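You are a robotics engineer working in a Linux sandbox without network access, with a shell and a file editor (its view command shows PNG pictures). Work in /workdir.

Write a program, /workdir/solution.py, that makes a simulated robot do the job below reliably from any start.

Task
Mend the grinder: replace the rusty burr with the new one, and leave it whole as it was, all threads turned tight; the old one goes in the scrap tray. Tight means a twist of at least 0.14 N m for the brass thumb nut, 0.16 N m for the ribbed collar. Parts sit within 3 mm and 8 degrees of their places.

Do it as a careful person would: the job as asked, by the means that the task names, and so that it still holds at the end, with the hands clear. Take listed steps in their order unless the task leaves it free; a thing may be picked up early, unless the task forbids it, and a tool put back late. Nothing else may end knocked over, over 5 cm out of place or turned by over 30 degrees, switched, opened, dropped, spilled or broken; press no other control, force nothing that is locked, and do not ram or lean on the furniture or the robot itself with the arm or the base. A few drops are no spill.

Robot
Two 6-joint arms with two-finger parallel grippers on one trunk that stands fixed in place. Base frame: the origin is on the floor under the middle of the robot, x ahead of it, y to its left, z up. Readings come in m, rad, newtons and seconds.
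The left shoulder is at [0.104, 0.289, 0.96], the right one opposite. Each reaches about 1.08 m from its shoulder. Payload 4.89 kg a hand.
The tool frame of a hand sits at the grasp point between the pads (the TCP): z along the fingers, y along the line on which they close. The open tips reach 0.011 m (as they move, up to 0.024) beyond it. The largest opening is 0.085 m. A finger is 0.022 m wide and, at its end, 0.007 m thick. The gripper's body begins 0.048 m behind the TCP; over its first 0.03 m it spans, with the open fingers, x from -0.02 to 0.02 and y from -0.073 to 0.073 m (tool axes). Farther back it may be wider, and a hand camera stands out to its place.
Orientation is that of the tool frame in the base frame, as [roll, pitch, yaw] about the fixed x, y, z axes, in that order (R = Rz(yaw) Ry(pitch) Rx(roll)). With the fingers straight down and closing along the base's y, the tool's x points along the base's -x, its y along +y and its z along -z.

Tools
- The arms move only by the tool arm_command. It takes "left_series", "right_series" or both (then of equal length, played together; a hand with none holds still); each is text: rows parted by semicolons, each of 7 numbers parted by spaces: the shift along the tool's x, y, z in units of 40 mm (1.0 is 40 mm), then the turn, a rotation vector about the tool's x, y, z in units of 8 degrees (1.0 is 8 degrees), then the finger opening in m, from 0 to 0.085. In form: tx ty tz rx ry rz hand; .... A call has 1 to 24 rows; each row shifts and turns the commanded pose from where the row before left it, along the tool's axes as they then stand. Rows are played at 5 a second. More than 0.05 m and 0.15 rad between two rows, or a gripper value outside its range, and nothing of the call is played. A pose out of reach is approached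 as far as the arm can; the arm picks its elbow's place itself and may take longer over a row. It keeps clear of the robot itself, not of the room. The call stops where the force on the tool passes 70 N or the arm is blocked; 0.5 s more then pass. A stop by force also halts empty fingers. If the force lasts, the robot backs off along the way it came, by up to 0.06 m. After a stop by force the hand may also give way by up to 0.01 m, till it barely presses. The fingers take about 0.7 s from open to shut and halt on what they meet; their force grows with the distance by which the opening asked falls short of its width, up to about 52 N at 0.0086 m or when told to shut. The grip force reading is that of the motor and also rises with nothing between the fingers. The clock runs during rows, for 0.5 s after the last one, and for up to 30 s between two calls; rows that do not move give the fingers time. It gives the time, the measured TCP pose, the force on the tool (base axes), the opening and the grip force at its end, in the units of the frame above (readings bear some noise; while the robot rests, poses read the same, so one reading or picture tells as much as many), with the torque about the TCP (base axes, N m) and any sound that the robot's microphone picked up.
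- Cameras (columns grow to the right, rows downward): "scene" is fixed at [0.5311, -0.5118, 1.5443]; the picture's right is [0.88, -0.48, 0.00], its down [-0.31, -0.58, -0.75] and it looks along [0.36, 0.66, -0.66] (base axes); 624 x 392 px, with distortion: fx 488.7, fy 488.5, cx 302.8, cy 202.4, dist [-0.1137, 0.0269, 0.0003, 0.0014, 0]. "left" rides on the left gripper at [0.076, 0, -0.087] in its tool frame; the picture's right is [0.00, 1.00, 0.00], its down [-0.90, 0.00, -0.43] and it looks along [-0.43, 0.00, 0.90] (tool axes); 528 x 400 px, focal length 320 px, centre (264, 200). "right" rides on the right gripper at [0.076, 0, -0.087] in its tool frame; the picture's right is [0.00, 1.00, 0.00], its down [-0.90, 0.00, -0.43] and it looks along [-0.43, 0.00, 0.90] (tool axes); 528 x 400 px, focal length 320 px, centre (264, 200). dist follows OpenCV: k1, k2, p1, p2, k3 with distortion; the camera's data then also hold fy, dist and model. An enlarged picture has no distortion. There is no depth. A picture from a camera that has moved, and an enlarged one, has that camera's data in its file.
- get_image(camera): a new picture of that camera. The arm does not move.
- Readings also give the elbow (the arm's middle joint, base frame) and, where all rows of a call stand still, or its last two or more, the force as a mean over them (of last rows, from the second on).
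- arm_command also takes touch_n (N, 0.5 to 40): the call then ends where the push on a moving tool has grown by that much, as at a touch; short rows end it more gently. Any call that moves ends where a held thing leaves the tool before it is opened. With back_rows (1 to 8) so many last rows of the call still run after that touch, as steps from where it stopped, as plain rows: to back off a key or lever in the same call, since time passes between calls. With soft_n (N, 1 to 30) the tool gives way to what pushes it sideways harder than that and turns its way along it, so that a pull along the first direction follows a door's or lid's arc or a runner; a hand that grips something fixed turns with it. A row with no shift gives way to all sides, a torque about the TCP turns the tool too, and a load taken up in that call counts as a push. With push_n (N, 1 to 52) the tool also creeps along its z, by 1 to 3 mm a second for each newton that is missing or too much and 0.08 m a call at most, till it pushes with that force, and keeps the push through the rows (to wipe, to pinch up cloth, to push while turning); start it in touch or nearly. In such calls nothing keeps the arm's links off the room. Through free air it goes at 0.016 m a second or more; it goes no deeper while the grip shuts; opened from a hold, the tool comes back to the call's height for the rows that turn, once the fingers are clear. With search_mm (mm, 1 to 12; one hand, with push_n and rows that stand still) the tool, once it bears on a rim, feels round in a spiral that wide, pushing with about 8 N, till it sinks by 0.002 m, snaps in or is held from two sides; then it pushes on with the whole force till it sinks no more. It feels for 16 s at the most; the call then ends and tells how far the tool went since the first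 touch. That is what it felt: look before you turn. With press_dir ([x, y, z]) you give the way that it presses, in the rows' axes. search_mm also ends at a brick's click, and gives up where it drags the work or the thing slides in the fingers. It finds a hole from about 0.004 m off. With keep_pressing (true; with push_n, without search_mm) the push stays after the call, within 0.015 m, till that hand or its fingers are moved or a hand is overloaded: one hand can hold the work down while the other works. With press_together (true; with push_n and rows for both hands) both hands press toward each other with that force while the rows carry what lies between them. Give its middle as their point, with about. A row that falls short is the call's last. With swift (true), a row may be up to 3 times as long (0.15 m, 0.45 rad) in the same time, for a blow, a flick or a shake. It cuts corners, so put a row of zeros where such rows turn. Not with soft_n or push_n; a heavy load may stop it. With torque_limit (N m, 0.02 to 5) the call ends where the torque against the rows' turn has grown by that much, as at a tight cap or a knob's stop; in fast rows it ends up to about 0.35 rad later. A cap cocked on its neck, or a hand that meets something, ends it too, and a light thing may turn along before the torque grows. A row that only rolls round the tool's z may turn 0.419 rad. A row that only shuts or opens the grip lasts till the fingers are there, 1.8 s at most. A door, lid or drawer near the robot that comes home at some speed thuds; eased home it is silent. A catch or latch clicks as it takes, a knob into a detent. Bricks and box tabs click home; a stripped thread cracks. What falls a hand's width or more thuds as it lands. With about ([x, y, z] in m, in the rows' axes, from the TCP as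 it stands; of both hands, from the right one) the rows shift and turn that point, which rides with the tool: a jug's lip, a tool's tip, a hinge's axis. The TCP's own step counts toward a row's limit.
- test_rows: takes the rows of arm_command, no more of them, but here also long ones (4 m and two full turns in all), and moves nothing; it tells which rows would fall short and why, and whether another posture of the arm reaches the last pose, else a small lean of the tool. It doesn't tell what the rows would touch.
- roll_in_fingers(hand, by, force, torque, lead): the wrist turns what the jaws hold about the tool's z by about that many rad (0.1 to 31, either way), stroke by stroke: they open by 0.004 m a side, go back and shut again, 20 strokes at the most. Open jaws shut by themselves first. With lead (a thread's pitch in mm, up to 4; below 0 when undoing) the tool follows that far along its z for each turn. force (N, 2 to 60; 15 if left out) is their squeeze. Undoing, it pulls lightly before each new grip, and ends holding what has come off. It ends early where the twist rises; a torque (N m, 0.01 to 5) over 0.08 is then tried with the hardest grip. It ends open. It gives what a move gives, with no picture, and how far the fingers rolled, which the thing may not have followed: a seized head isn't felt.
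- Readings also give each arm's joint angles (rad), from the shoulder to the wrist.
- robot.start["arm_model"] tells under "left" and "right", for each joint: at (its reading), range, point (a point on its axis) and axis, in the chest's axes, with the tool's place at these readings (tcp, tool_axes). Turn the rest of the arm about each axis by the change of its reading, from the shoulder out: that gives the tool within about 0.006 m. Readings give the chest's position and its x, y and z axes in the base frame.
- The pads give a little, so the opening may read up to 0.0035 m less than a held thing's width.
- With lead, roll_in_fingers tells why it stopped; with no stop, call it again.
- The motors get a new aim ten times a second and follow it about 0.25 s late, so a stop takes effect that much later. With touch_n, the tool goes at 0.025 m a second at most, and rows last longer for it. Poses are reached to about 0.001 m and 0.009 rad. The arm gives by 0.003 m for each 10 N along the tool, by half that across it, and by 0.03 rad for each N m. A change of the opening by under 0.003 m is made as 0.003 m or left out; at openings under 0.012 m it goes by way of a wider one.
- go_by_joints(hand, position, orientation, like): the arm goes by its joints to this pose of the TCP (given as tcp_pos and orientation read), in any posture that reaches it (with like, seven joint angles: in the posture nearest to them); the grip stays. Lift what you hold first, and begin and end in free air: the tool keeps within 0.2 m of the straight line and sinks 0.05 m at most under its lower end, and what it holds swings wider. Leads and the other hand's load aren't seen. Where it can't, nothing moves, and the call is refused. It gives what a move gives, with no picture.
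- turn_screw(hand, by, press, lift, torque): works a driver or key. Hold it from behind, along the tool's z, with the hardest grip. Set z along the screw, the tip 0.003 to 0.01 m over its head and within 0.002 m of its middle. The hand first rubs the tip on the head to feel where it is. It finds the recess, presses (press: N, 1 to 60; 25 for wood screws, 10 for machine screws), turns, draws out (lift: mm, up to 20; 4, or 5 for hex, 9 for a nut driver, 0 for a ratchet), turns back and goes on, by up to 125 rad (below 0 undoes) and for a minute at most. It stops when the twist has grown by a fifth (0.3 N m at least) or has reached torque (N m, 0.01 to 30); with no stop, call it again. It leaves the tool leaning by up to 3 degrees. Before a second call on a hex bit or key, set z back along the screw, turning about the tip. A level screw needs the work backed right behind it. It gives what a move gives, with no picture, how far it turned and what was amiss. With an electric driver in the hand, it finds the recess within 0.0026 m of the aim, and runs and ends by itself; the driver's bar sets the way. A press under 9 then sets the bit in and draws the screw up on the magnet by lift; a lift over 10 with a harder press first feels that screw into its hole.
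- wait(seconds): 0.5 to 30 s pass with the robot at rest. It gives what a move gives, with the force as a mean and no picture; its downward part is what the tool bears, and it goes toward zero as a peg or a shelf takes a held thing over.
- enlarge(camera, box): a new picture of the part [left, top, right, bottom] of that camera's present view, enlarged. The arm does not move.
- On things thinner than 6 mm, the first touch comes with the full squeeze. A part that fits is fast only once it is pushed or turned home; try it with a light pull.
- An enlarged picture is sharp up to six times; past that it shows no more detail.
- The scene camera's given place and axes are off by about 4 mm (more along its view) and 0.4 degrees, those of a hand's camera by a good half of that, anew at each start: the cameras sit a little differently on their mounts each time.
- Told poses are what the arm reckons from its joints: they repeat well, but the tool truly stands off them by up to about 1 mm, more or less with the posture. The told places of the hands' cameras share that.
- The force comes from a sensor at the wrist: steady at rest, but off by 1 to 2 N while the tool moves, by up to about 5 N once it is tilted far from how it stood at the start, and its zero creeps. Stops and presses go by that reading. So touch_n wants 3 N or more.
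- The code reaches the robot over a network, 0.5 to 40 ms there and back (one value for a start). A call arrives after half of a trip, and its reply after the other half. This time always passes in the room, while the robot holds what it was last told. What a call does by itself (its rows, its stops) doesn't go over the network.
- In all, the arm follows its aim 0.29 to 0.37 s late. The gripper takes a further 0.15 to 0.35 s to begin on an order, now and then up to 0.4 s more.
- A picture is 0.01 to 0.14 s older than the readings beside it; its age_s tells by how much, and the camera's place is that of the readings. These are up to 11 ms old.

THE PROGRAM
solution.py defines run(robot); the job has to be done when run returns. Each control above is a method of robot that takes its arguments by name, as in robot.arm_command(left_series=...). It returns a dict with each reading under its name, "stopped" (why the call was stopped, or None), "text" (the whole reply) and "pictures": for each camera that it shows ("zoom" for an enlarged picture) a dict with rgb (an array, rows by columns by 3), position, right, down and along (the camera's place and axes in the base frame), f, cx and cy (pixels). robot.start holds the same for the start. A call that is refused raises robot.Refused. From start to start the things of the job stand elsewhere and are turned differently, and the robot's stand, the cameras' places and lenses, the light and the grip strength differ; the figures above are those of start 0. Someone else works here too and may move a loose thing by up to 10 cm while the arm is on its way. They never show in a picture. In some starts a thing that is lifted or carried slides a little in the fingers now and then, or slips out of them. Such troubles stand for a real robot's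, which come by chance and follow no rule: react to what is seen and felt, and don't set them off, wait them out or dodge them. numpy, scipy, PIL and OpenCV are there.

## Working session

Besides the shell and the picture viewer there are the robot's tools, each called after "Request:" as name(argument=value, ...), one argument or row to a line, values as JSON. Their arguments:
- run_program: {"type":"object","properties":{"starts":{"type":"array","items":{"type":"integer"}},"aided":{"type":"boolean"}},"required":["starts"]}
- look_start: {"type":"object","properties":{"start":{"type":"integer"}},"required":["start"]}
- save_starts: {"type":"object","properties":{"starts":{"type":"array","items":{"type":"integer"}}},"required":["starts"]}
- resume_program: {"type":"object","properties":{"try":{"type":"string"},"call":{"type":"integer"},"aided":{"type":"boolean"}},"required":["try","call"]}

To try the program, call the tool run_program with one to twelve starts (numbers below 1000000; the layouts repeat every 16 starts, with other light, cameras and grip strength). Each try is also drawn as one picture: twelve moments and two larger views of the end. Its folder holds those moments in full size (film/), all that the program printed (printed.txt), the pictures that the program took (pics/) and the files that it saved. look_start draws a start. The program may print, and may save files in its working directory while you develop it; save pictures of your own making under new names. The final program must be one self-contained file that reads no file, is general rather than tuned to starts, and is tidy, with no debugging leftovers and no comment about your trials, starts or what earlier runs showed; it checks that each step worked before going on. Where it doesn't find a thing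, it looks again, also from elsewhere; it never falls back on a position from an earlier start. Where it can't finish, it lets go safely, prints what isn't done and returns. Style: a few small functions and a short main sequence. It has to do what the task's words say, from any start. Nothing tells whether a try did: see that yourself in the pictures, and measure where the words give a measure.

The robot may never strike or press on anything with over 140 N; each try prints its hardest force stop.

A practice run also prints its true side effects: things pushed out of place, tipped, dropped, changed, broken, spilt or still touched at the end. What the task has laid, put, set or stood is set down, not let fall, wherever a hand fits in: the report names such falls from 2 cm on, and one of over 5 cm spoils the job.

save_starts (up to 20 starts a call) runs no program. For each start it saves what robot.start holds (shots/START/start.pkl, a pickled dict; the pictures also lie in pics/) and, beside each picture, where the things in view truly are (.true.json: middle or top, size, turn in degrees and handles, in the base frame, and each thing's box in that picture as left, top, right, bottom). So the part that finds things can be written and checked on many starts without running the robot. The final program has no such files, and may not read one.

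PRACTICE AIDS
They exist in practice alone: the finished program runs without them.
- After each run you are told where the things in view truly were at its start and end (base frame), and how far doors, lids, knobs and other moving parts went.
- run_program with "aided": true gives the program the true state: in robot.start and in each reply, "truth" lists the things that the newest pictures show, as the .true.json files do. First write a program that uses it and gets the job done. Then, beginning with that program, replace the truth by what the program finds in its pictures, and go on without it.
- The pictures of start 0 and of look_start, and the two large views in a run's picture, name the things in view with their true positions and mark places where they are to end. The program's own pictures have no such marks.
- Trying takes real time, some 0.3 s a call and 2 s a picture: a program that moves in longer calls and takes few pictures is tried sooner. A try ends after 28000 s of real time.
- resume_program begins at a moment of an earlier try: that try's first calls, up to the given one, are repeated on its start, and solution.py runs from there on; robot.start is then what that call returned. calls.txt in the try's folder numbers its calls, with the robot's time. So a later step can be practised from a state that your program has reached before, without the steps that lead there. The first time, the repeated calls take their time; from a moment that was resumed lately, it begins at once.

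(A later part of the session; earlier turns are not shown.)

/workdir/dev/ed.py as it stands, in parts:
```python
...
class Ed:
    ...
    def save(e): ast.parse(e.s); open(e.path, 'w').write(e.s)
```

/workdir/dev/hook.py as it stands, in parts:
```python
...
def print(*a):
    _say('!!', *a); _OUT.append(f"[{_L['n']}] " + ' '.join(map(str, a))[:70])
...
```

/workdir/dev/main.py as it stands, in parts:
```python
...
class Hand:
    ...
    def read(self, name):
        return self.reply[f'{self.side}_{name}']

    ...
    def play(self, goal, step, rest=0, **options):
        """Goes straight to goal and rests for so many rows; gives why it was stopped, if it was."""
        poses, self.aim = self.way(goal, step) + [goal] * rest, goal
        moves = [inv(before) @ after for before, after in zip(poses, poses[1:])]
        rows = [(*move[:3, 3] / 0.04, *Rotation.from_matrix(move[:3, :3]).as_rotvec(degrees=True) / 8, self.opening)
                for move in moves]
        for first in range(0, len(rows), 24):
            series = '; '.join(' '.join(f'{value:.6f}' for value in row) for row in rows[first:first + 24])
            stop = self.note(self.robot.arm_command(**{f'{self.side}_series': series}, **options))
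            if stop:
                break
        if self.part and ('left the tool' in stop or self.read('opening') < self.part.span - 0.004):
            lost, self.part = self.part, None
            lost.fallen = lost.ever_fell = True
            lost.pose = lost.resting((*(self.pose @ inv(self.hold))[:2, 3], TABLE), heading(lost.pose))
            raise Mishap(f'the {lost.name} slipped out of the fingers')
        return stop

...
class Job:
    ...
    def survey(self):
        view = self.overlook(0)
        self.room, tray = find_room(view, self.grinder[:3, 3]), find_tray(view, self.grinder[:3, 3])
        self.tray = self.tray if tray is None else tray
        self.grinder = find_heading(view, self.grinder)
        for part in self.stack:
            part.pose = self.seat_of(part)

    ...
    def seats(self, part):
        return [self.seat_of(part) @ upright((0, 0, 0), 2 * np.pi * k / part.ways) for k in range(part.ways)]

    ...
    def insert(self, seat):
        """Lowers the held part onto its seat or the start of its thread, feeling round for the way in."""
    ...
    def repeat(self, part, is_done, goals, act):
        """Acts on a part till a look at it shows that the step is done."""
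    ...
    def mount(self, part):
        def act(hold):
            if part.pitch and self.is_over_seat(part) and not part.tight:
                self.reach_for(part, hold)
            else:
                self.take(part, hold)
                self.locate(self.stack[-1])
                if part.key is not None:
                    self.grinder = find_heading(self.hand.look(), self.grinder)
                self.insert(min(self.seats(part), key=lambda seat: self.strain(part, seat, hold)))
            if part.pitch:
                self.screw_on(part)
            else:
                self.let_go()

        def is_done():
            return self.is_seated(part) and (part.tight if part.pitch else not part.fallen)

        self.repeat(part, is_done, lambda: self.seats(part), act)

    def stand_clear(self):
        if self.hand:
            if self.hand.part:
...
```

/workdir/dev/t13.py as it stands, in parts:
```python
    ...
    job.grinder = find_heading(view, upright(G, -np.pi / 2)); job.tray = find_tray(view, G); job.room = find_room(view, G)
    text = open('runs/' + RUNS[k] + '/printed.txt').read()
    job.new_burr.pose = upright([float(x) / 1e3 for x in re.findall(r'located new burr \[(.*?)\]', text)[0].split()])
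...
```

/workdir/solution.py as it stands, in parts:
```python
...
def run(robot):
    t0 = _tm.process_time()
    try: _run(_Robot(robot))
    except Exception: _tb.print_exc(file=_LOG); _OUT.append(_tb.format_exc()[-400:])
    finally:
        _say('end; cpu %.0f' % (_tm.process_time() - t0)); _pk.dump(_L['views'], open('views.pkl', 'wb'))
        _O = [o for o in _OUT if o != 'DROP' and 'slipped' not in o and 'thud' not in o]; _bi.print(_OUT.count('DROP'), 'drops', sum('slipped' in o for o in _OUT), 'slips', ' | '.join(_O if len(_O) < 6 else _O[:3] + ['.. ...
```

```bash
cd /workdir; cp dev/main.py solution.py; for s in 58937 777773; do echo == $s; grep -n "roll\|bears\|=====\|!!" runs/051_start$s/log.txt | cut -d: -f2- | cut -c1-230; done; grep "located" runs/051_start58937/log.txt | sed 's/.*located \([a-z ]*\).*G \(.*\)/\1 \2;/' | tr '\n' ' '
```

```text
== 58937
[21 23s] ===== put_aside lid
[41 51s] ===== put_aside hopper
[62 80s] ===== put_aside collar
[71 160s]   roll -31 rolled -12.06 z 0.8771 F [0.2, -0.3, -0.1] 
[72 210s]   roll -31 rolled -9.425 z 0.8844 F [0.5, 0.1, -0.8] it has come off its thread and is still held
[86 233s] ===== put_aside ring burr
[107 266s] ===== put_aside thumb nut
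[116 352s]   roll -31 rolled -15.184 z 0.8952 F [0.5, -0.2, -0.3] 
[117 420s]   roll -31 rolled -12.566 z 0.8974 F [0.0, 0.2, 0.2] 
[118 486s]   roll -31 rolled -12.566 z 0.9045 F [0.5, 0.3, -0.6] it has come off its thread and is still held
[131 504s] ===== scrap rusty burr
[152 532s] ===== mount new burr
[174 559s] ===== mount thumb nut
[190 650s]   roll 31 rolled 18.5 z 0.8933 F [0.0, -0.1, -0.1] 
[191 714s]   roll 31 rolled 15.708 z 0.8918 F [-0.1, -0.2, 0.0] 
[192 750s]   roll 31 rolled 3.491 z 0.8914 F [-0.1, -0.3, 0.0] the twist at the wrist rose to the torque asked for
[196 757s]   bears True [0.0, 0.02, 0.25, 0.3] z 0.8914
[200 761s] ===== mount ring burr
[220 790s] ===== mount collar
[226 800s] !! the fingers did not close on the collar
[255 916s]   roll 31 rolled 18.553 z 0.8737 F [-0.4, -0.1, 0.2] the twist at the wrist rose to the torque asked for
[259 924s]   bears True [0.01, 0.02, 0.3, 0.3] z 0.8738
[263 929s] ===== mount hopper
[282 954s] ===== mount lid
[301 981s] ===== scrap rusty burr
[306 987s] !! The grinder is mended.
== 777773
[20 20s] ===== put_aside lid
[40 50s] ===== put_aside hopper
[61 81s] ===== put_aside collar
[70 167s]   roll -31 rolled -15.184 z 0.8793 F [0.2, -0.9, -0.5] 
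[71 201s]   roll -31 rolled -6.283 z 0.8865 F [0.7, -0.4, -1.3] it has come off its thread and is still held
[85 224s] ===== put_aside ring burr
[106 255s] ===== put_aside thumb nut
[115 340s]   roll -31 rolled -15.184 z 0.8943 F [-0.2, -0.6, -0.2] 
[116 407s]   roll -31 rolled -12.566 z 0.8972 F [0.2, -0.4, -0.7] 
[117 472s]   roll -31 rolled -12.566 z 0.9043 F [0.5, -0.3, -0.7] it has come off its thread and is still held
[130 490s] ===== scrap rusty burr
[151 517s] ===== mount new burr
[173 547s] ===== mount thumb nut
[189 634s]   roll 31 rolled 18.151 z 0.8938 F [0.1, -0.1, 0.3] 
[190 698s]   roll 31 rolled 15.708 z 0.8912 F [-0.8, -0.2, 0.3] 
[191 734s]   roll 31 rolled 3.979 z 0.8906 F [-0.7, 0.3, 0.5] the twist at the wrist rose to the torque asked for
[196 741s]   bears True [0.01, 0.03, 0.23, 0.24, 0.27] z 0.8906
[200 745s] ===== mount ring burr
[220 774s] ===== mount collar
[236 866s]   roll 31 rolled 18.326 z 0.8752 F [-0.2, 0.2, 0.1] 
[237 888s]   roll 31 rolled 0.332 z 0.8759 F [-0.1, -0.1, 0.4] the twist at the wrist rose to the torque asked for
[241 896s]   bears True [-0.02, 0.0, 0.31, 0.29] z 0.8761
[245 899s] ===== mount hopper
[264 926s] ===== mount lid
[283 953s] ===== scrap rusty burr
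[288 958s] !! The grinder is mended.
lid  -90.0; new burr  -63.2; lid  -63.0; lid  -63.0; hopper  -63.2; hopper  -63.2; collar  -64.0; collar  -64.0; ring burr  -63.6; ring burr  -63.6; thumb nut  -63.6; thumb nut  -63.6; rusty burr  -63.6; rusty burr  -63.6; new burr  -63.6; neck  -63.6; new burr  -63.0; thumb nut  -63.0; new burr  -63.0; thumb nut  -63.0; ring burr  -63.0; thumb nut  -63.0; ring burr  -63.0; collar  -63.0; collar  -63.0; ring burr  -63.0; collar  -63.0; hopper  -63.0; collar  -63.0; hopper  -63.0; lid  -63.0; hopper  -63.0; lid  -63.0; rusty burr  -63.0; 
```

```bash
cd /workdir; cat > dev/sheet.py <<'E'
"""sheet.py run first last [pattern] [cols]: the pictures of a try, numbered first..last"""
import sys, glob
from PIL import Image, ImageDraw
key=lambda x:int(x.split('/')[-1].split('_')[0])
def sheet(fs,out='dev/o.png',cols=6,W=None):
    W=W or 2000//cols; H=W*400//528
    o=Image.new('RGB',(W*cols,H*((len(fs)+cols-1)//cols)))
    for i,f in enumerate(fs):
        im=Image.open(f).convert('RGB').resize((W,H),Image.LANCZOS).point(lambda v:int(255*(v/255)**0.7)); ImageDraw.Draw(im).text((5,5),f.split('/')[1][9:]+' '+f.split('/')[-1],fill='yellow'); o.paste(im,(i%cols*W,i//cols*H))
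    o.save(out)
def pics(run,a,b,pat='*'):
    return [f for f in sorted(glob.glob(f'runs/{run}/pics/{pat}.png'),key=key) if a<=key(f)<=b]
if __name__=='__main__':
    fs=pics(sys.argv[1],int(sys.argv[2]),int(sys.argv[3]),*(sys.argv[4:5])); print(len(fs)); sheet(fs,cols=int(sys.argv[5]) if len(sys.argv)>5 else 6)
E
python3 dev/sheet.py 049_start136 95 170 '*' 7
```

```text
24
```

View /workdir/dev/o.png

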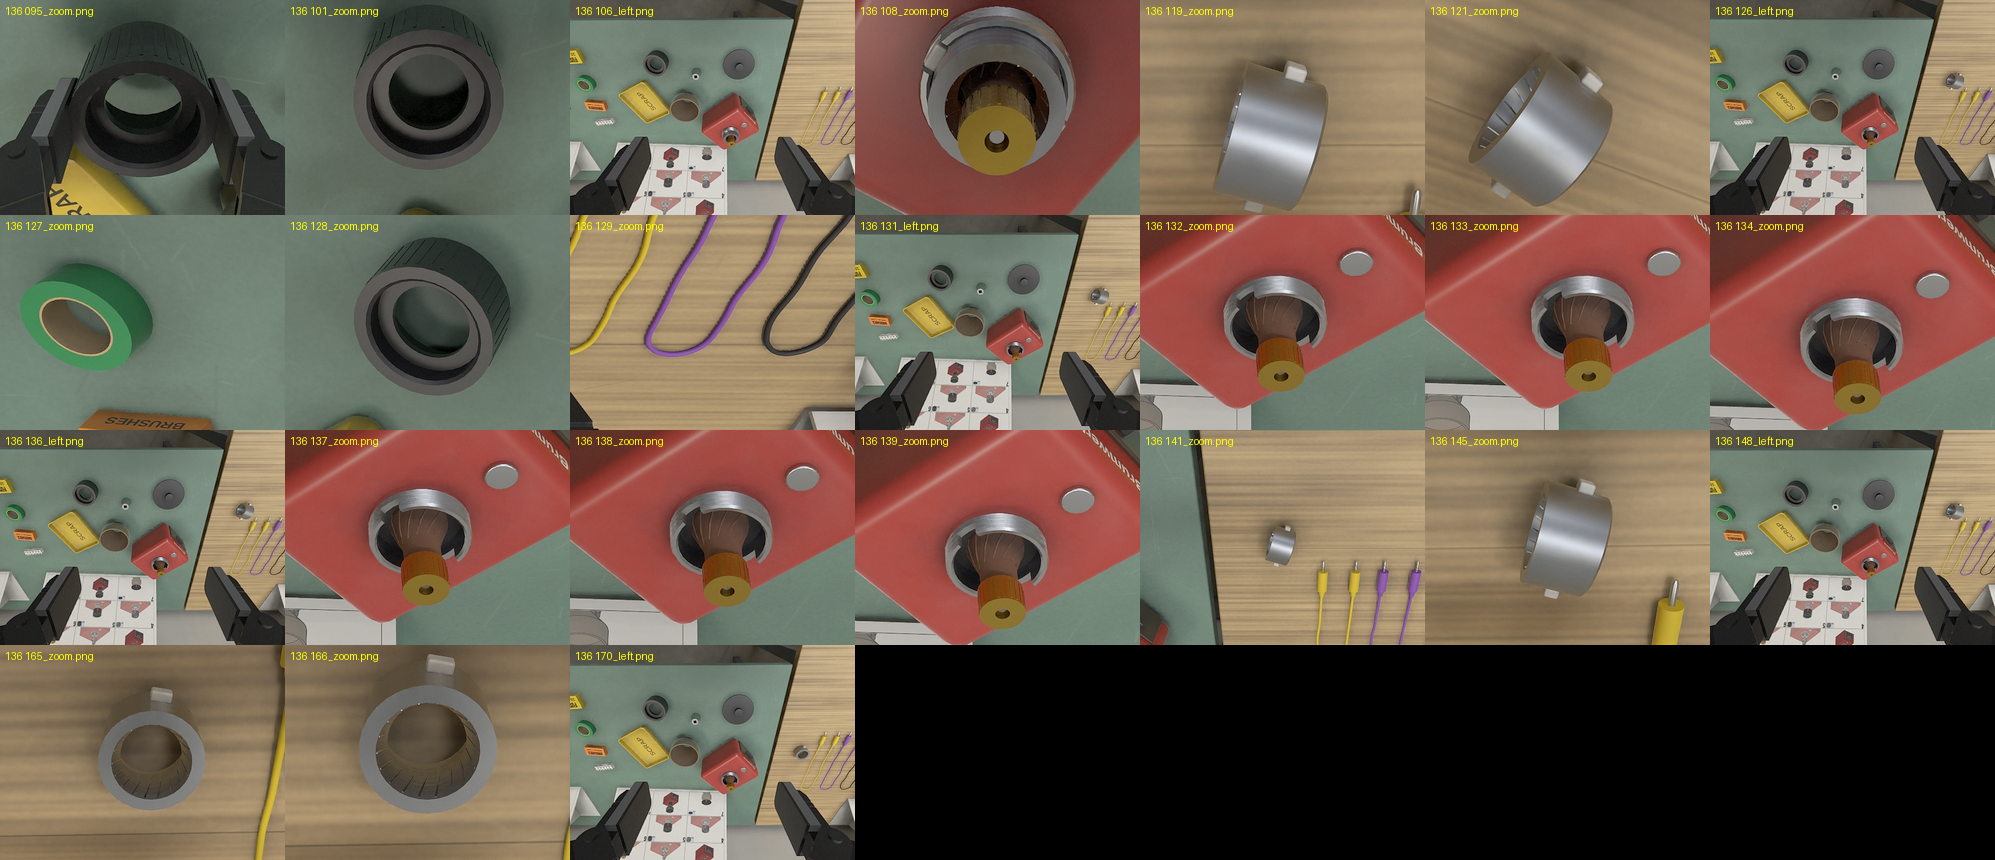

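```bash
cd /workdir; python3 - <<'E'
import sys; sys.path.insert(0,'dev')
from sheet import *
a=pics('049_start136',108,108)+pics('049_start136',291,291)+pics('049_start136',318,318)
print([f for f in pics('049_start136',70,80)])
a+=pics('049_start136',70,80,'*_zoom')[:1]
b=pics('050_start91231',260,325,'*_zoom'); print(b)
sheet(a+b[:12],cols=4,W=480)
E
sed -n 228,274p runs/050_start91231/calls.txt | tr '\n' ';' | sed 's/arm_command/ac/g'
```

```text
['runs/049_start136/pics/073_zoom.png', 'runs/049_start136/pics/078_left.png']
['runs/050_start91231/pics/265_zoom.png', 'runs/050_start91231/pics/269_zoom.png', 'runs/050_start91231/pics/275_zoom.png', 'runs/050_start91231/pics/278_zoom.png', 'runs/050_start91231/pics/292_zoom.png', 'runs/050_start91231/pics/298_zoom.png', 'runs/050_start91231/pics/301_zoom.png', 'runs/050_start91231/pics/316_zoom.png', 'runs/050_start91231/pics/319_zoom.png', 'runs/050_start91231/pics/325_zoom.png']
228 798.0 s ac;229 801.2 s ac;230 803.1 s ac;231 804.3 s ac;232 805.2 s ac;233 806.7 s ac;234 806.7 s enlarge;235 809.1 s ac;236 810.6 s ac;237 810.6 s enlarge;238 812.7 s ac;239 815.4 s ac;240 817.5 s ac;241 819.6 s ac;242 822.8 s ac;243 822.8 s enlarge;244 824.6 s ac;245 825.7 s ac;246 825.7 s enlarge;247 826.9 s ac;248 829.4 s ac;249 846.7 s ac;250 864.0 s ac;251 881.2 s ac;252 883.1 s ac;253 884.4 s ac;254 885.9 s ac;255 886.8 s ac;256 887.8 s ac;257 888.7 s ac;258 890.4 s ac;259 890.4 s enlarge;260 892.0 s ac;261 894.7 s ac;262 896.9 s ac;263 899.3 s ac;264 901.0 s ac;265 901.0 s enlarge;266 902.8 s ac;267 903.9 s ac;268 903.9 s enlarge;269 905.0 s ac;270 907.7 s ac;271 909.6 s ac;272 979.5 s roll_in_fingers;273 1002.4 s roll_in_fingers;274 1005.9 s wait;
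```

View /workdir/dev/o.png

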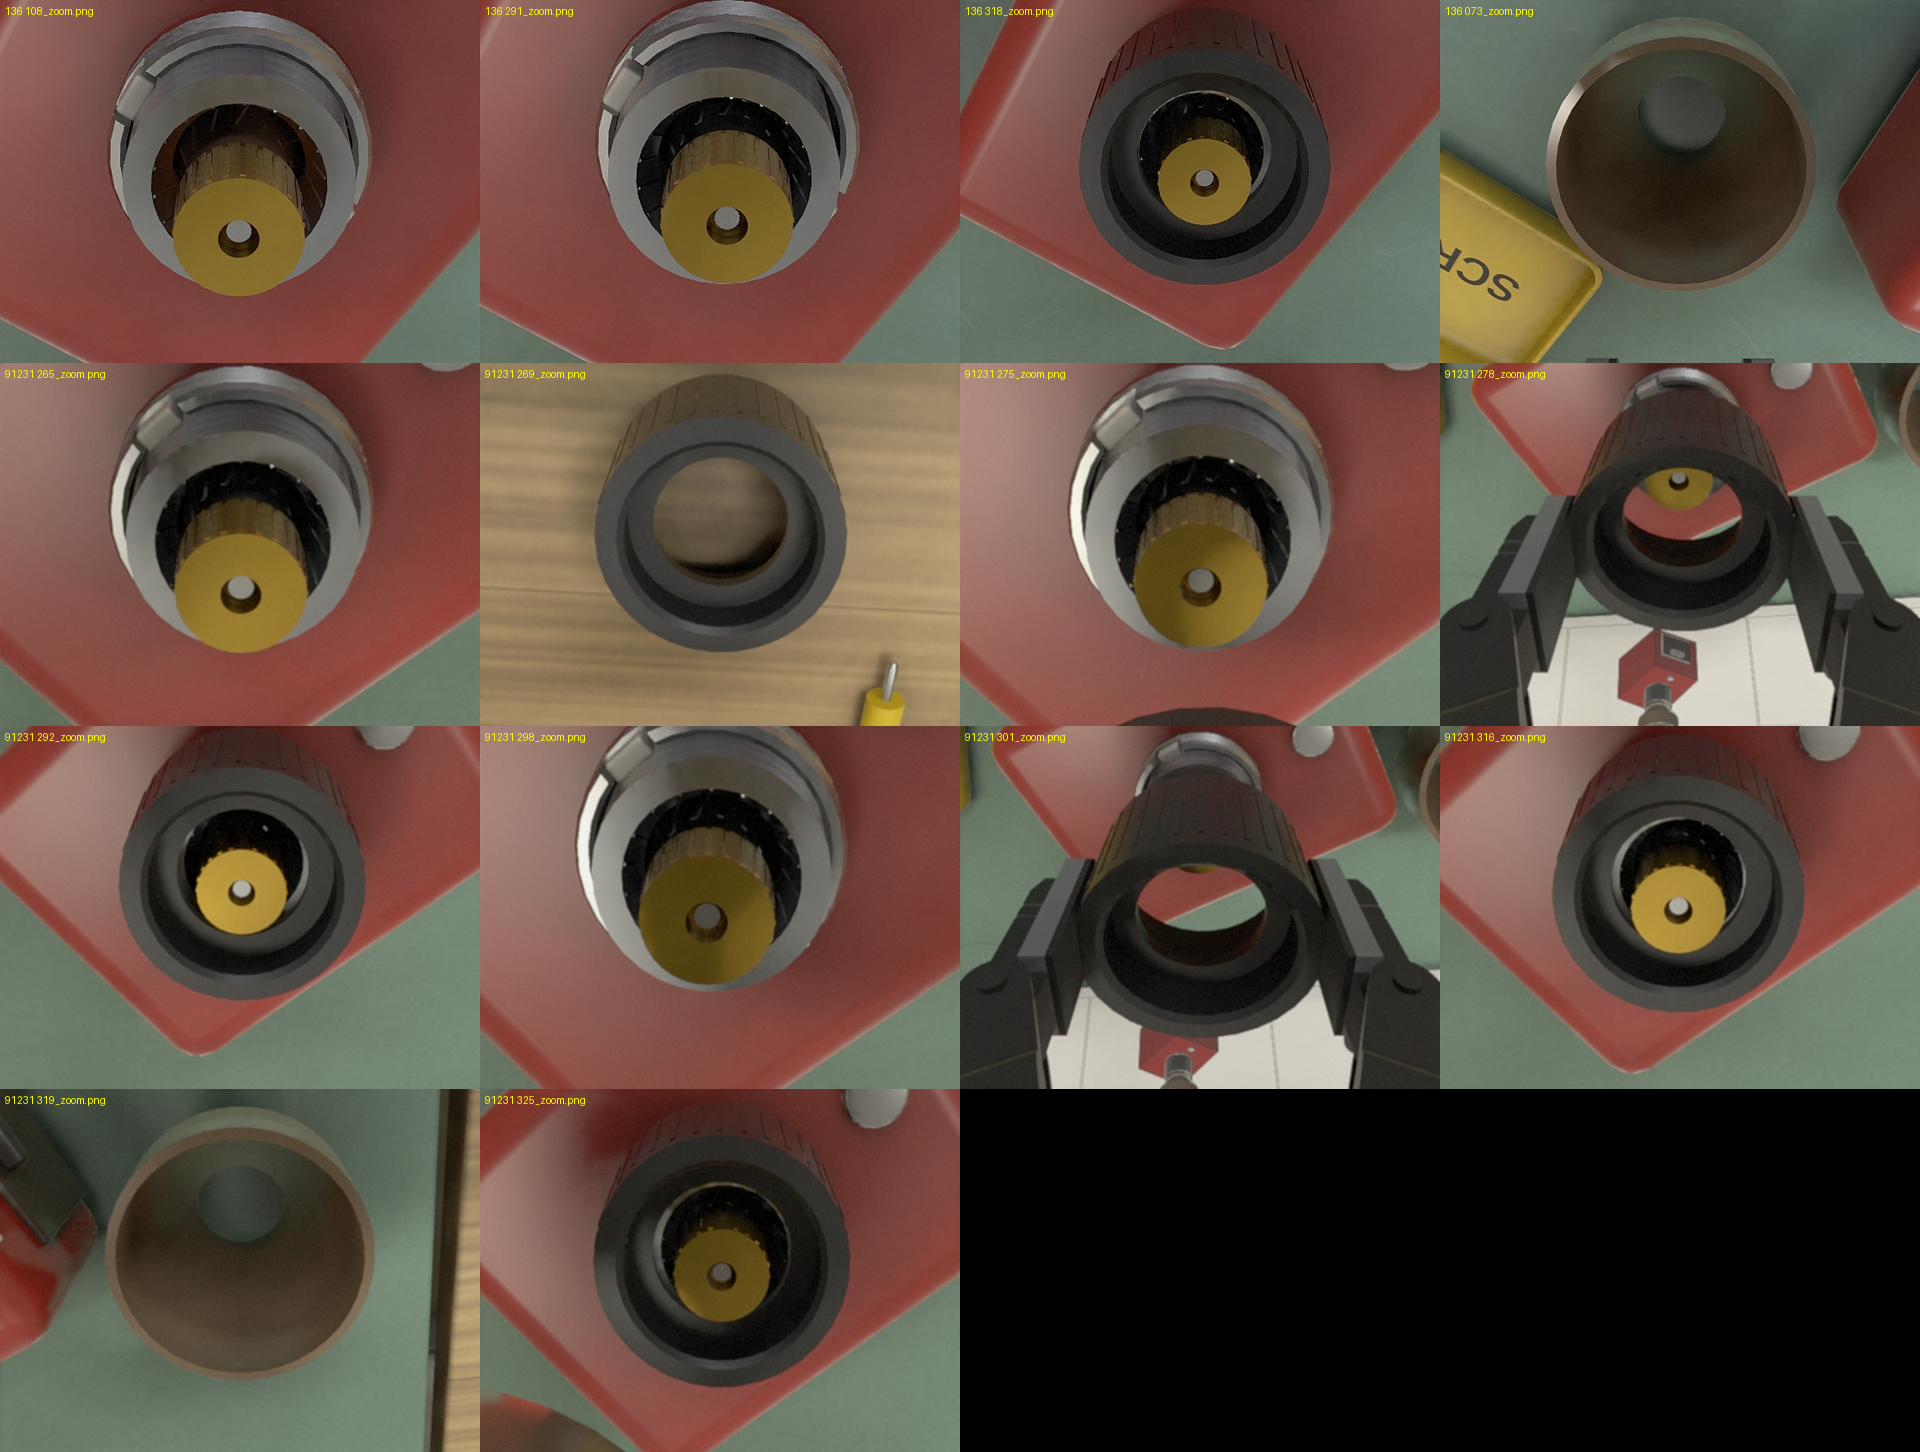

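```bash
cd /workdir; python3 - <<'E'
s=open('dev/main.py').read()
old="""        self.repeat(part, is_done, lambda: self.seats(part), act)
"""
new="""        self.repeat(part, is_done, lambda: self.seats(part), act)
        if part.pitch:      # tightening may turn the whole grinder
            self.survey()
"""
assert s.count(old)==1
open('dev/main.py','w').write(s.replace(old,new))
E
cp dev/main.py solution.py; cp dev/main.py dev/main_052.py; diff dev/main_049.py solution.py; python3 -c "import solution"
```

```text
1235a1236,1237
>         if part.pitch:      # tightening may turn the whole grinder
>             self.survey()
```

Request:
run_program(
  starts=[3200,3201,3202,3203,3205,3207,3208,3209,3211,3212,3213,3214],
)

```text
start 3200: the program ran to its end; ended at 953 s after 297 calls; force stops 0; side effects: none; picture: runs/052_start3200/film.png
truly, at the start (base frame, m): coffee grinder middle [0.891, 0.194, 0.808], turned -70.0 degrees; new burr middle [0.739, -0.005, 0.755], turned -120.0 degrees; bean hopper middle [0.896, 0.196, 0.899], turned -70.0 degrees; hopper lid middle [0.896, 0.196, 0.941], turned -70.0 degrees; ribbed collar middle [0.896, 0.196, 0.857], turned -70.0 degrees; scrap top [0.878, -0.025, 0.744], turned -46.0 degrees
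truly, at the end (base frame, m): coffee grinder middle [0.891, 0.194, 0.808], turned -70.0 degrees; bean hopper middle [0.895, 0.196, 0.899], turned -71.0 degrees; hopper lid middle [0.894, 0.196, 0.941], turned -70.0 degrees; ribbed collar middle [0.896, 0.196, 0.858], turned -68.0 degrees; rusty burr middle [0.878, -0.026, 0.759], turned -46.0 degrees; scrap top [0.878, -0.025, 0.744], turned -46.0 degrees
truly, parts that move: spares box lid flap turns from 90 (shut) to 0 (open) degrees: 0 at the start, 0 to 0 on the way, 0 at the end; spares box left lid wing turns from 90 (shut) to 0 (open) degrees: 0 at the start, 0 to 0 on the way, 0 at the end; spares box lid turns from 90 (shut) to 0 (open) degrees: 0 at the start, 0 to 0 on the way, 0 at the end; spares box right lid wing turns from 90 (shut) to 0 (open) degrees: 0 at the start, 0 to 0 on the way, 0 at the end
The grinder is mended.

start 3201: the program ran to its end; ended at 994 s after 295 calls; force stops 0; side effects: none; picture: runs/052_start3201/film.png
truly, at the start (base frame, m): coffee grinder middle [0.848, 0.271, 0.808], turned -83.0 degrees; new burr middle [0.803, 0.032, 0.755], turned 155.0 degrees; bean hopper middle [0.853, 0.271, 0.899], turned -83.0 degrees; hopper lid middle [0.853, 0.271, 0.941], turned -83.0 degrees; ribbed collar middle [0.853, 0.271, 0.857], turned -83.0 degrees; scrap top [0.913, 0.081, 0.744], turned -109.0 degrees
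truly, at the end (base frame, m): coffee grinder middle [0.848, 0.271, 0.808], turned -83.0 degrees; bean hopper middle [0.853, 0.271, 0.899], turned -82.0 degrees; hopper lid middle [0.853, 0.271, 0.941], turned -83.0 degrees; ribbed collar middle [0.853, 0.271, 0.858], turned -81.0 degrees; rusty burr middle [0.911, 0.081, 0.759], turned -110.0 degrees; scrap top [0.913, 0.081, 0.744], turned -109.0 degrees
truly, parts that move: spares box lid flap turns from 90 (shut) to 0 (open) degrees: 0 at the start, 0 to 0 on the way, 0 at the end; spares box lid turns from 90 (shut) to 0 (open) degrees: 0 at the start, 0 to 0 on the way, 0 at the end; spares box left lid wing turns from 90 (shut) to 0 (open) degrees: 0 at the start, 0 to 0 on the way, 0 at the end; spares box right lid wing turns from 90 (shut) to 0 (open) degrees: 0 at the start, 0 to 0 on the way, 0 at the end
The grinder is mended.

start 3202: the program ran to its end; ended at 952 s after 296 calls; force stops 0; side effects: none; picture: runs/052_start3202/film.png
truly, at the start (base frame, m): coffee grinder middle [0.798, 0.004, 0.808], turned -94.0 degrees; new burr middle [0.957, -0.079, 0.755], turned 21.0 degrees; bean hopper middle [0.803, 0.004, 0.899], turned -94.0 degrees; hopper lid middle [0.803, 0.004, 0.941], turned -94.0 degrees; ribbed collar middle [0.803, 0.004, 0.857], turned -94.0 degrees; scrap top [0.94, -0.2, 0.744], turned -90.0 degrees; yellow carton middle [0.765, -0.345, 0.749], turned -86.0 degrees
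truly, at the end (base frame, m): coffee grinder middle [0.798, 0.004, 0.808], turned -94.0 degrees; bean hopper middle [0.802, 0.004, 0.899], turned -95.0 degrees; hopper lid middle [0.802, 0.004, 0.941], turned -94.0 degrees; ribbed collar middle [0.803, 0.004, 0.858], turned -91.0 degrees; rusty burr middle [0.938, -0.2, 0.759], turned -90.0 degrees; scrap top [0.94, -0.2, 0.744], turned -90.0 degrees
truly, parts that move: spares box lid flap turns from 90 (shut) to 0 (open) degrees: 0 at the start, 0 to 0 on the way, 0 at the end; spares box left lid wing turns from 90 (shut) to 0 (open) degrees: 0 at the start, 0 to 0 on the way, 0 at the end; spares box lid turns from 90 (shut) to 0 (open) degrees: 0 at the start, 0 to 0 on the way, 0 at the end
The grinder is mended.

start 3203: the program ran to its end; ended at 994 s after 330 calls; force stops 0; side effects: none; picture: runs/052_start3203/film.png
truly, at the start (base frame, m): coffee grinder middle [0.646, 0.035, 0.808], turned -115.0 degrees; new burr middle [0.785, 0.119, 0.755], turned 25.0 degrees; bean hopper middle [0.651, 0.032, 0.899], turned -115.0 degrees; hopper lid middle [0.651, 0.032, 0.941], turned -115.0 degrees; ribbed collar middle [0.651, 0.032, 0.857], turned -115.0 degrees; scrap top [0.79, -0.15, 0.744], turned -90.0 degrees; yellow carton middle [0.615, -0.295, 0.749], turned -86.0 degrees
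truly, at the end (base frame, m): coffee grinder middle [0.646, 0.035, 0.808], turned -115.0 degrees; bean hopper middle [0.652, 0.033, 0.899], turned -117.0 degrees; hopper lid middle [0.651, 0.032, 0.941], turned -116.0 degrees; ribbed collar middle [0.651, 0.032, 0.858], turned -112.0 degrees; rusty burr middle [0.789, -0.149, 0.759], turned -136.0 degrees; scrap top [0.79, -0.15, 0.744], turned -90.0 degrees
truly, parts that move: spares box lid flap turns from 90 (shut) to 0 (open) degrees: 0 at the start, 0 to 0 on the way, 0 at the end; spares box left lid wing turns from 90 (shut) to 0 (open) degrees: 0 at the start, 0 to 0 on the way, 0 at the end; spares box lid turns from 90 (shut) to 0 (open) degrees: 0 at the start, 0 to 0 on the way, 0 at the end; spares box right lid wing turns from 90 (shut) to 0 (open) degrees: 0 at the start, 0 to 0 on the way, 0 at the end
the fingers did not close on the new burr
The grinder is mended.

start 3205: the program ran to its end; ended at 1007 s after 295 calls; force stops 0; side effects: none; picture: runs/052_start3205/film.png
truly, at the start (base frame, m): coffee grinder middle [0.813, 0.127, 0.808], turned -120.0 degrees; new burr middle [0.894, -0.015, 0.755], turned 9.0 degrees; bean hopper middle [0.817, 0.124, 0.899], turned -120.0 degrees; hopper lid middle [0.817, 0.124, 0.941], turned -120.0 degrees; ribbed collar middle [0.817, 0.124, 0.857], turned -120.0 degrees; scrap top [0.808, -0.121, 0.744], turned 104.0 degrees; yellow carton middle [0.715, -0.245, 0.749], turned -86.0 degrees; green tape roll middle [0.797, -0.245, 0.749], turned -90.0 degrees; scrap tray middle [0.808, -0.121, 0.751], turned 104.0 degrees
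truly, at the end (base frame, m): coffee grinder middle [0.813, 0.127, 0.808], turned -120.0 degrees; bean hopper middle [0.817, 0.125, 0.899], turned -119.0 degrees; hopper lid middle [0.816, 0.125, 0.941], turned -120.0 degrees; ribbed collar middle [0.817, 0.124, 0.858], turned -119.0 degrees; rusty burr middle [0.807, -0.121, 0.759], turned -121.0 degrees; scrap top [0.808, -0.121, 0.744], turned 104.0 degrees
truly, parts that move: spares box lid flap turns from 90 (shut) to 0 (open) degrees: 0 at the start, 0 to 0 on the way, 0 at the end; spares box left lid wing turns from 90 (shut) to 0 (open) degrees: 0 at the start, 0 to 0 on the way, 0 at the end; spares box lid turns from 90 (shut) to 0 (open) degrees: 0 at the start, 0 to 0 on the way, 0 at the end; spares box right lid wing turns from 90 (shut) to 0 (open) degrees: 0 at the start, 0 to 0 on the way, 0 at the end
The grinder is mended.

start 3207: the program ran to its end; ended at 977 s after 295 calls; force stops 0; side effects: none; picture: runs/052_start3207/film.png
truly, at the start (base frame, m): coffee grinder middle [0.823, 0.256, 0.808], turned -112.0 degrees; new burr middle [0.63, -0.073, 0.755], turned 139.0 degrees; bean hopper middle [0.828, 0.254, 0.899], turned -112.0 degrees; hopper lid middle [0.828, 0.254, 0.941], turned -112.0 degrees; ribbed collar middle [0.828, 0.254, 0.857], turned -112.0 degrees; scrap top [0.722, -0.004, 0.744], turned -92.0 degrees; yellow carton middle [0.665, -0.145, 0.749], turned -86.0 degrees; green tape roll middle [0.747, -0.145, 0.749], turned -90.0 degrees; scrap tray middle [0.722, -0.004, 0.751], turned -92.0 degrees
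truly, at the end (base frame, m): coffee grinder middle [0.823, 0.256, 0.808], turned -112.0 degrees; bean hopper middle [0.827, 0.254, 0.899], turned -115.0 degrees; hopper lid middle [0.828, 0.255, 0.941], turned -112.0 degrees; ribbed collar middle [0.828, 0.254, 0.858], turned -109.0 degrees; rusty burr middle [0.72, -0.003, 0.759], turned -137.0 degrees; scrap top [0.722, -0.004, 0.744], turned -92.0 degrees
truly, parts that move: spares box lid flap turns from 90 (shut) to 0 (open) degrees: 0 at the start, 0 to 0 on the way, 0 at the end; spares box left lid wing turns from 90 (shut) to 0 (open) degrees: 0 at the start, 0 to 0 on the way, 0 at the end; spares box lid turns from 90 (shut) to 0 (open) degrees: 0 at the start, 0 to 0 on the way, 0 at the end; spares box right lid wing turns from 90 (shut) to 0 (open) degrees: 0 at the start, 0 to 0 on the way, 0 at the end; spares box left back ear turns from 90 (shut) to 0 (open) degrees: 0 at the start, 0 to 0 on the way, 0 at the end
The grinder is mended.

start 3208: the program ran to its end; ended at 977 s after 294 calls; force stops 0; side effects: none; picture: runs/052_start3208/film.png
truly, at the start (base frame, m): coffee grinder middle [0.909, 0.181, 0.808], turned -139.0 degrees; new burr middle [0.765, 0.08, 0.755], turned 9.0 degrees; bean hopper middle [0.912, 0.177, 0.899], turned -139.0 degrees; hopper lid middle [0.912, 0.177, 0.941], turned -139.0 degrees; ribbed collar middle [0.912, 0.177, 0.857], turned -139.0 degrees; scrap top [0.864, -0.084, 0.744], turned -152.0 degrees
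truly, at the end (base frame, m): coffee grinder middle [0.909, 0.181, 0.808], turned -139.0 degrees; bean hopper middle [0.911, 0.178, 0.899], turned -141.0 degrees; hopper lid middle [0.911, 0.178, 0.941], turned -140.0 degrees; ribbed collar middle [0.912, 0.177, 0.858], turned -137.0 degrees; rusty burr middle [0.862, -0.082, 0.759], turned -152.0 degrees; scrap top [0.864, -0.084, 0.744], turned -152.0 degrees
truly, parts that move: spares box lid flap turns from 90 (shut) to 0 (open) degrees: 0 at the start, 0 to 0 on the way, 0 at the end; spares box left lid wing turns from 90 (shut) to 0 (open) degrees: 0 at the start, 0 to 0 on the way, 0 at the end; spares box lid turns from 90 (shut) to 0 (open) degrees: 0 at the start, 0 to 0 on the way, 0 at the end; spares box right lid wing turns from 90 (shut) to 0 (open) degrees: 0 at the start, 0 to 0 on the way, 0 at the end
The grinder is mended.

start 3209: the program ran to its end; ended at 995 s after 295 calls; force stops 0; side effects: none; picture: runs/052_start3209/film.png
truly, at the start (base frame, m): coffee grinder middle [0.845, 0.178, 0.808], turned -63.0 degrees; new burr middle [0.821, -0.022, 0.755], turned -157.0 degrees; bean hopper middle [0.85, 0.18, 0.899], turned -63.0 degrees; hopper lid middle [0.85, 0.18, 0.941], turned -63.0 degrees; ribbed collar middle [0.85, 0.18, 0.857], turned -63.0 degrees; scrap top [0.969, -0.035, 0.744], turned 28.0 degrees
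truly, at the end (base frame, m): coffee grinder middle [0.845, 0.178, 0.808], turned -63.0 degrees; bean hopper middle [0.851, 0.18, 0.899], turned -62.0 degrees; hopper lid middle [0.851, 0.179, 0.941], turned -64.0 degrees; ribbed collar middle [0.85, 0.18, 0.858], turned -59.0 degrees; rusty burr middle [0.969, -0.035, 0.759], turned -61.0 degrees; scrap top [0.969, -0.035, 0.744], turned 28.0 degrees
truly, parts that move: spares box lid flap turns from 90 (shut) to 0 (open) degrees: 0 at the start, 0 to 0 on the way, 0 at the end; spares box left lid wing turns from 90 (shut) to 0 (open) degrees: 0 at the start, 0 to 0 on the way, 0 at the end; spares box lid turns from 90 (shut) to 0 (open) degrees: 0 at the start, 0 to 0 on the way, 0 at the end; spares box right lid wing turns from 90 (shut) to 0 (open) degrees: 0 at the start, 0 to 0 on the way, 0 at the end
The grinder is mended.

start 3211: the program ran to its end; ended at 1001 s after 295 calls; force stops 0; side effects: none; picture: runs/052_start3211/film.png
truly, at the start (base frame, m): coffee grinder middle [0.754, 0.138, 0.808], turned -70.0 degrees; new burr middle [0.702, 0.014, 0.755], turned 65.0 degrees; bean hopper middle [0.759, 0.139, 0.899], turned -70.0 degrees; hopper lid middle [0.759, 0.139, 0.941], turned -70.0 degrees; ribbed collar middle [0.759, 0.139, 0.857], turned -70.0 degrees; scrap top [0.79, -0.05, 0.744], turned -90.0 degrees; yellow carton middle [0.615, -0.195, 0.749], turned -86.0 degrees
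truly, at the end (base frame, m): coffee grinder middle [0.754, 0.138, 0.808], turned -70.0 degrees; bean hopper middle [0.759, 0.14, 0.899], turned -71.0 degrees; hopper lid middle [0.758, 0.139, 0.941], turned -72.0 degrees; ribbed collar middle [0.759, 0.139, 0.858], turned -79.0 degrees; rusty burr middle [0.789, -0.051, 0.759], turned -89.0 degrees; scrap top [0.79, -0.05, 0.744], turned -90.0 degrees
truly, parts that move: spares box lid flap turns from 90 (shut) to 0 (open) degrees: 0 at the start, 0 to 0 on the way, 0 at the end; spares box lid turns from 90 (shut) to 0 (open) degrees: 0 at the start, 0 to 0 on the way, 0 at the end; spares box left lid wing turns from 90 (shut) to 0 (open) degrees: 0 at the start, 0 to 0 on the way, 0 at the end; spares box right lid wing turns from 90 (shut) to 0 (open) degrees: 0 at the start, 0 to 0 on the way, 0 at the end
The grinder is mended.

start 3212: the program ran to its end; ended at 980 s after 315 calls; force stops 0; side effects: none; picture: runs/052_start3212/film.png
truly, at the start (base frame, m): coffee grinder middle [0.804, 0.193, 0.808], turned -100.0 degrees; new burr middle [0.715, -0.043, 0.755], turned -92.0 degrees; bean hopper middle [0.809, 0.193, 0.899], turned -100.0 degrees; hopper lid middle [0.809, 0.193, 0.941], turned -100.0 degrees; ribbed collar middle [0.809, 0.193, 0.857], turned -100.0 degrees; scrap top [0.854, -0.055, 0.744], turned 177.0 degrees; yellow carton middle [0.715, -0.195, 0.749], turned -86.0 degrees; green tape roll middle [0.797, -0.195, 0.749], turned -90.0 degrees
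truly, at the end (base frame, m): coffee grinder middle [0.804, 0.193, 0.808], turned -100.0 degrees; bean hopper middle [0.809, 0.193, 0.899], turned -101.0 degrees; hopper lid middle [0.81, 0.192, 0.941], turned -102.0 degrees; ribbed collar middle [0.809, 0.192, 0.858], turned -97.0 degrees; rusty burr middle [0.854, -0.055, 0.759], turned -94.0 degrees; scrap top [0.854, -0.055, 0.744], turned 177.0 degrees
truly, parts that move: spares box lid flap turns from 90 (shut) to 0 (open) degrees: 0 at the start, 0 to 0 on the way, 0 at the end; spares box left lid wing turns from 90 (shut) to 0 (open) degrees: 0 at the start, 0 to 0 on the way, 0 at the end; spares box lid turns from 90 (shut) to 0 (open) degrees: 0 at the start, 0 to 0 on the way, 0 at the end; spares box right lid wing turns from 90 (shut) to 0 (open) degrees: 0 at the start, 0 to 0 on the way, 0 at the end
the fingers did not close on the ring burr
The grinder is mended.

start 3213: the program ran to its end; ended at 982 s after 298 calls; force stops 0; side effects: none; picture: runs/052_start3213/film.png
truly, at the start (base frame, m): coffee grinder middle [0.851, 0.075, 0.808], turned -87.0 degrees; new burr middle [0.686, -0.175, 0.755], turned 118.0 degrees; bean hopper middle [0.856, 0.076, 0.899], turned -87.0 degrees; hopper lid middle [0.856, 0.076, 0.941], turned -87.0 degrees; ribbed collar middle [0.856, 0.076, 0.857], turned -87.0 degrees; scrap top [0.657, 0.075, 0.744], turned 162.0 degrees; yellow carton middle [0.615, -0.245, 0.749], turned -86.0 degrees; green tape roll middle [0.697, -0.245, 0.749], turned -90.0 degrees
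truly, at the end (base frame, m): coffee grinder middle [0.851, 0.075, 0.808], turned -87.0 degrees; bean hopper middle [0.856, 0.076, 0.899], turned -90.0 degrees; hopper lid middle [0.856, 0.077, 0.941], turned -87.0 degrees; ribbed collar middle [0.856, 0.076, 0.858], turned -85.0 degrees; rusty burr middle [0.655, 0.076, 0.759], turned -109.0 degrees; scrap top [0.657, 0.075, 0.744], turned 162.0 degrees
truly, parts that move: spares box lid flap turns from 90 (shut) to 0 (open) degrees: 0 at the start, 0 to 0 on the way, 0 at the end; spares box lid turns from 90 (shut) to 0 (open) degrees: 0 at the start, 0 to 0 on the way, 0 at the end; spares box left lid wing turns from 90 (shut) to 0 (open) degrees: 0 at the start, 0 to 0 on the way, 0 at the end; spares box right lid wing turns from 90 (shut) to 0 (open) degrees: 0 at the start, 0 to 0 on the way, 0 at the end; spares box back wall turns from 90 (shut) to 0 (open) degrees: -0 at the start, -0 to -0 on the way, -0 at the end
The grinder is mended.

start 3214: the program ran to its end; ended at 1355 s after 610 calls; force stops 0; side effects: cg ring on the floor; picture: runs/052_start3214/film.png
truly, at the start (base frame, m): coffee grinder middle [0.891, 0.253, 0.808], turned -34.0 degrees; new burr middle [0.769, 0.205, 0.755], turned -162.0 degrees; bean hopper middle [0.893, 0.257, 0.899], turned -34.0 degrees; hopper lid middle [0.893, 0.257, 0.941], turned -34.0 degrees; ribbed collar middle [0.893, 0.257, 0.857], turned -34.0 degrees; scrap top [0.89, 0.0, 0.744], turned -90.0 degrees; yellow carton middle [0.715, -0.145, 0.749], turned -86.0 degrees
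truly, at the end (base frame, m): coffee grinder middle [0.891, 0.253, 0.808], turned -34.0 degrees; new burr middle [0.769, 0.205, 0.755], turned -162.0 degrees; ring burr middle [0.229, -0.416, 0.02], turned -143.0 degrees; bean hopper middle [0.756, -0.01, 0.775], turned -15.0 degrees; hopper lid middle [0.753, 0.317, 0.754], turned -68.0 degrees; brass thumb nut middle [0.893, 0.257, 0.872], turned -33.0 degrees; ribbed collar middle [0.753, 0.517, 0.758], turned 1.0 degrees; rusty burr middle [0.894, 0.257, 0.85], turned -34.0 degrees; scrap top [0.89, 0.0, 0.744], turned -90.0 degrees
truly, parts that move: spares box lid flap turns from 90 (shut) to 0 (open) degrees: 0 at the start, 0 to 0 on the way, 0 at the end; spares box left lid wing turns from 90 (shut) to 0 (open) degrees: 0 at the start, 0 to 0 on the way, 0 at the end; spares box lid turns from 90 (shut) to 0 (open) degrees: 0 at the start, 0 to 0 on the way, 0 at the end
the ring burr slipped out of the fingers
the ring burr is nowhere to be seen
the hopper slipped out of the fingers
the ring burr is nowhere to be seen
the hopper slipped out of the fingers
the fingers did not close on the ring burr
the fingers did not close on the ring burr
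the fingers did not close on the ring burr
the fingers did not close on the ring burr
the fingers did not close on the ring burr
Stopped: giving up on the ring burr. Not done: take off the ring burr, take off the thumb nut, scrap the rusty burr, fit the new burr, fit the thumb nut, fit the ring burr, fit the collar, fit the hopper, fit the lid, check the scrap tray
```

```bash
cd /workdir; python3 - <<'E'
import glob,re,collections,os
c=collections.Counter(); n=0
for r in sorted(glob.glob('runs/*')):
    if not os.path.exists(r+'/solution.py'): continue
    src=open(r+'/solution.py').read()
    if 'DROP' in src.replace("o != 'DROP'",'').replace("count('DROP')",''): continue
    t=open(r+'/log.txt').read() if os.path.exists(r+'/log.txt') else open(r+'/printed.txt').read()
    if 'mended' not in t and 'Stopped' not in t: continue
    n+=1
    s=re.findall(r'the ([a-z ]+) slipped',t)
    sl=[(m[0],m[1]) for m in re.findall(r'hold ([a-z ]+) in tool .* changed \[ *\S+ +\S+ +(\S+) *\]',t) if abs(float(m[1]))>1.5]
    if s or sl: print(r[5:],s,sl)
    c.update(s)
print(n,c)
E
```

```text
015_start1 ['thumb nut'] [('lid', '-1.65'), ('hopper', '2.69'), ('collar', '2.71')]
015_start3 [] [('collar', '2.29'), ('thumb nut', '4.')]
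015_start4 [] [('thumb nut', '1.71')]
019_start16 [] [('collar', '3.42'), ('thumb nut', '3.09'), ('collar', '2.74')]
019_start17 [] [('collar', '2.'), ('thumb nut', '2.06')]
019_start19 ['thumb nut'] [('collar', '1.66')]
019_start21 [] [('collar', '3.'), ('thumb nut', '1.66')]
019_start22 [] [('collar', '1.95'), ('rusty burr', '-1.73'), ('new burr', '-2.31'), ('new burr', '1.83')]
019_start23 [] [('collar', '3.31')]
019_start24 [] [('collar', '2.45'), ('thumb nut', '1.59'), ('rusty burr', '6.43'), ('hopper', '3.98')]
019_start25 [] [('collar', '1.86')]
019_start26 [] [('collar', '2.35')]
019_start27 [] [('collar', '2.98'), ('thumb nut', '4.83')]
019_start30 [] [('collar', '2.32'), ('thumb nut', '3.69'), ('hopper', '1.86')]
026_start18 [] [('collar', '2.62'), ('thumb nut', '2.01')]
026_start25 [] [('collar', '3.26'), ('thumb nut', '2.3')]
026_start34 [] [('ring burr', '3.97')]
026_start35 [] [('collar', '2.76'), ('thumb nut', '3.56')]
026_start36 ['rusty burr'] [('collar', '1.64'), ('thumb nut', '1.51')]
026_start40 [] [('rusty burr', '2.31')]
026_start41 [] [('collar', '1.9'), ('thumb nut', '2.48')]
026_start42 ['rusty burr'] [('collar', '1.78'), ('thumb nut', '3.48')]
026_start44 [] [('hopper', '-2.85'), ('collar', '3.41')]
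026_start45 [] [('hopper', '5.01'), ('collar', '3.96')]
026_start47 ['ring burr'] [('hopper', '2.98'), ('thumb nut', '2.82')]
026_start49 [] [('collar', '3.25')]
042_start50 [] [('collar', '4.57')]
042_start51 [] [('hopper', '11.91'), ('collar', '4.18'), ('thumb nut', '2.08')]
042_start52 [] [('collar', '2.25')]
042_start53 [] [('collar', '2.54'), ('thumb nut', '3.83')]
042_start54 [] [('collar', '2.66'), ('thumb nut', '3.04'), ('rusty burr', '1.79')]
042_start55 [] [('collar', '2.12'), ('thumb nut', '1.62')]
042_start56 [] [('collar', '3.11'), ('thumb nut', '2.33')]
042_start57 [] [('collar', '1.52'), ('collar', '1.98')]
042_start58 [] [('collar', '1.72'), ('thumb nut', '2.09')]
042_start59 ['rusty burr'] [('collar', '2.35'), ('thumb nut', '4.23'), ('rusty burr', '3.93'), ('rusty burr', '3.9'), ('new burr', '3.84')]
042_start60 [] [('collar', '2.93'), ('thumb nut', '10.37')]
042_start61 ['collar'] [('collar', '2.'), ('thumb nut', '2.18'), ('ring burr', '4.81')]
049_start136 ['ring burr'] []
049_start142 ['ring burr'] []
050_start20010 ['ring burr'] []
050_start58937 ['thumb nut'] []
050_start91231 ['ring burr', 'rusty burr'] []
051_start58937 [] [('collar', '1.96'), ('thumb nut', '1.68')]
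051_start777773 [] [('collar', '3.85'), ('thumb nut', '1.9'), ('hopper', '6.24')]
051_start91231 [] [('collar', '3.54'), ('ring burr', '5.1'), ('thumb nut', '3.4')]
052_start3214 ['ring burr', 'hopper', 'hopper'] []
90 Counter({'ring burr': 6, 'rusty burr': 4, 'thumb nut': 3, 'hopper': 2, 'collar': 1})
```

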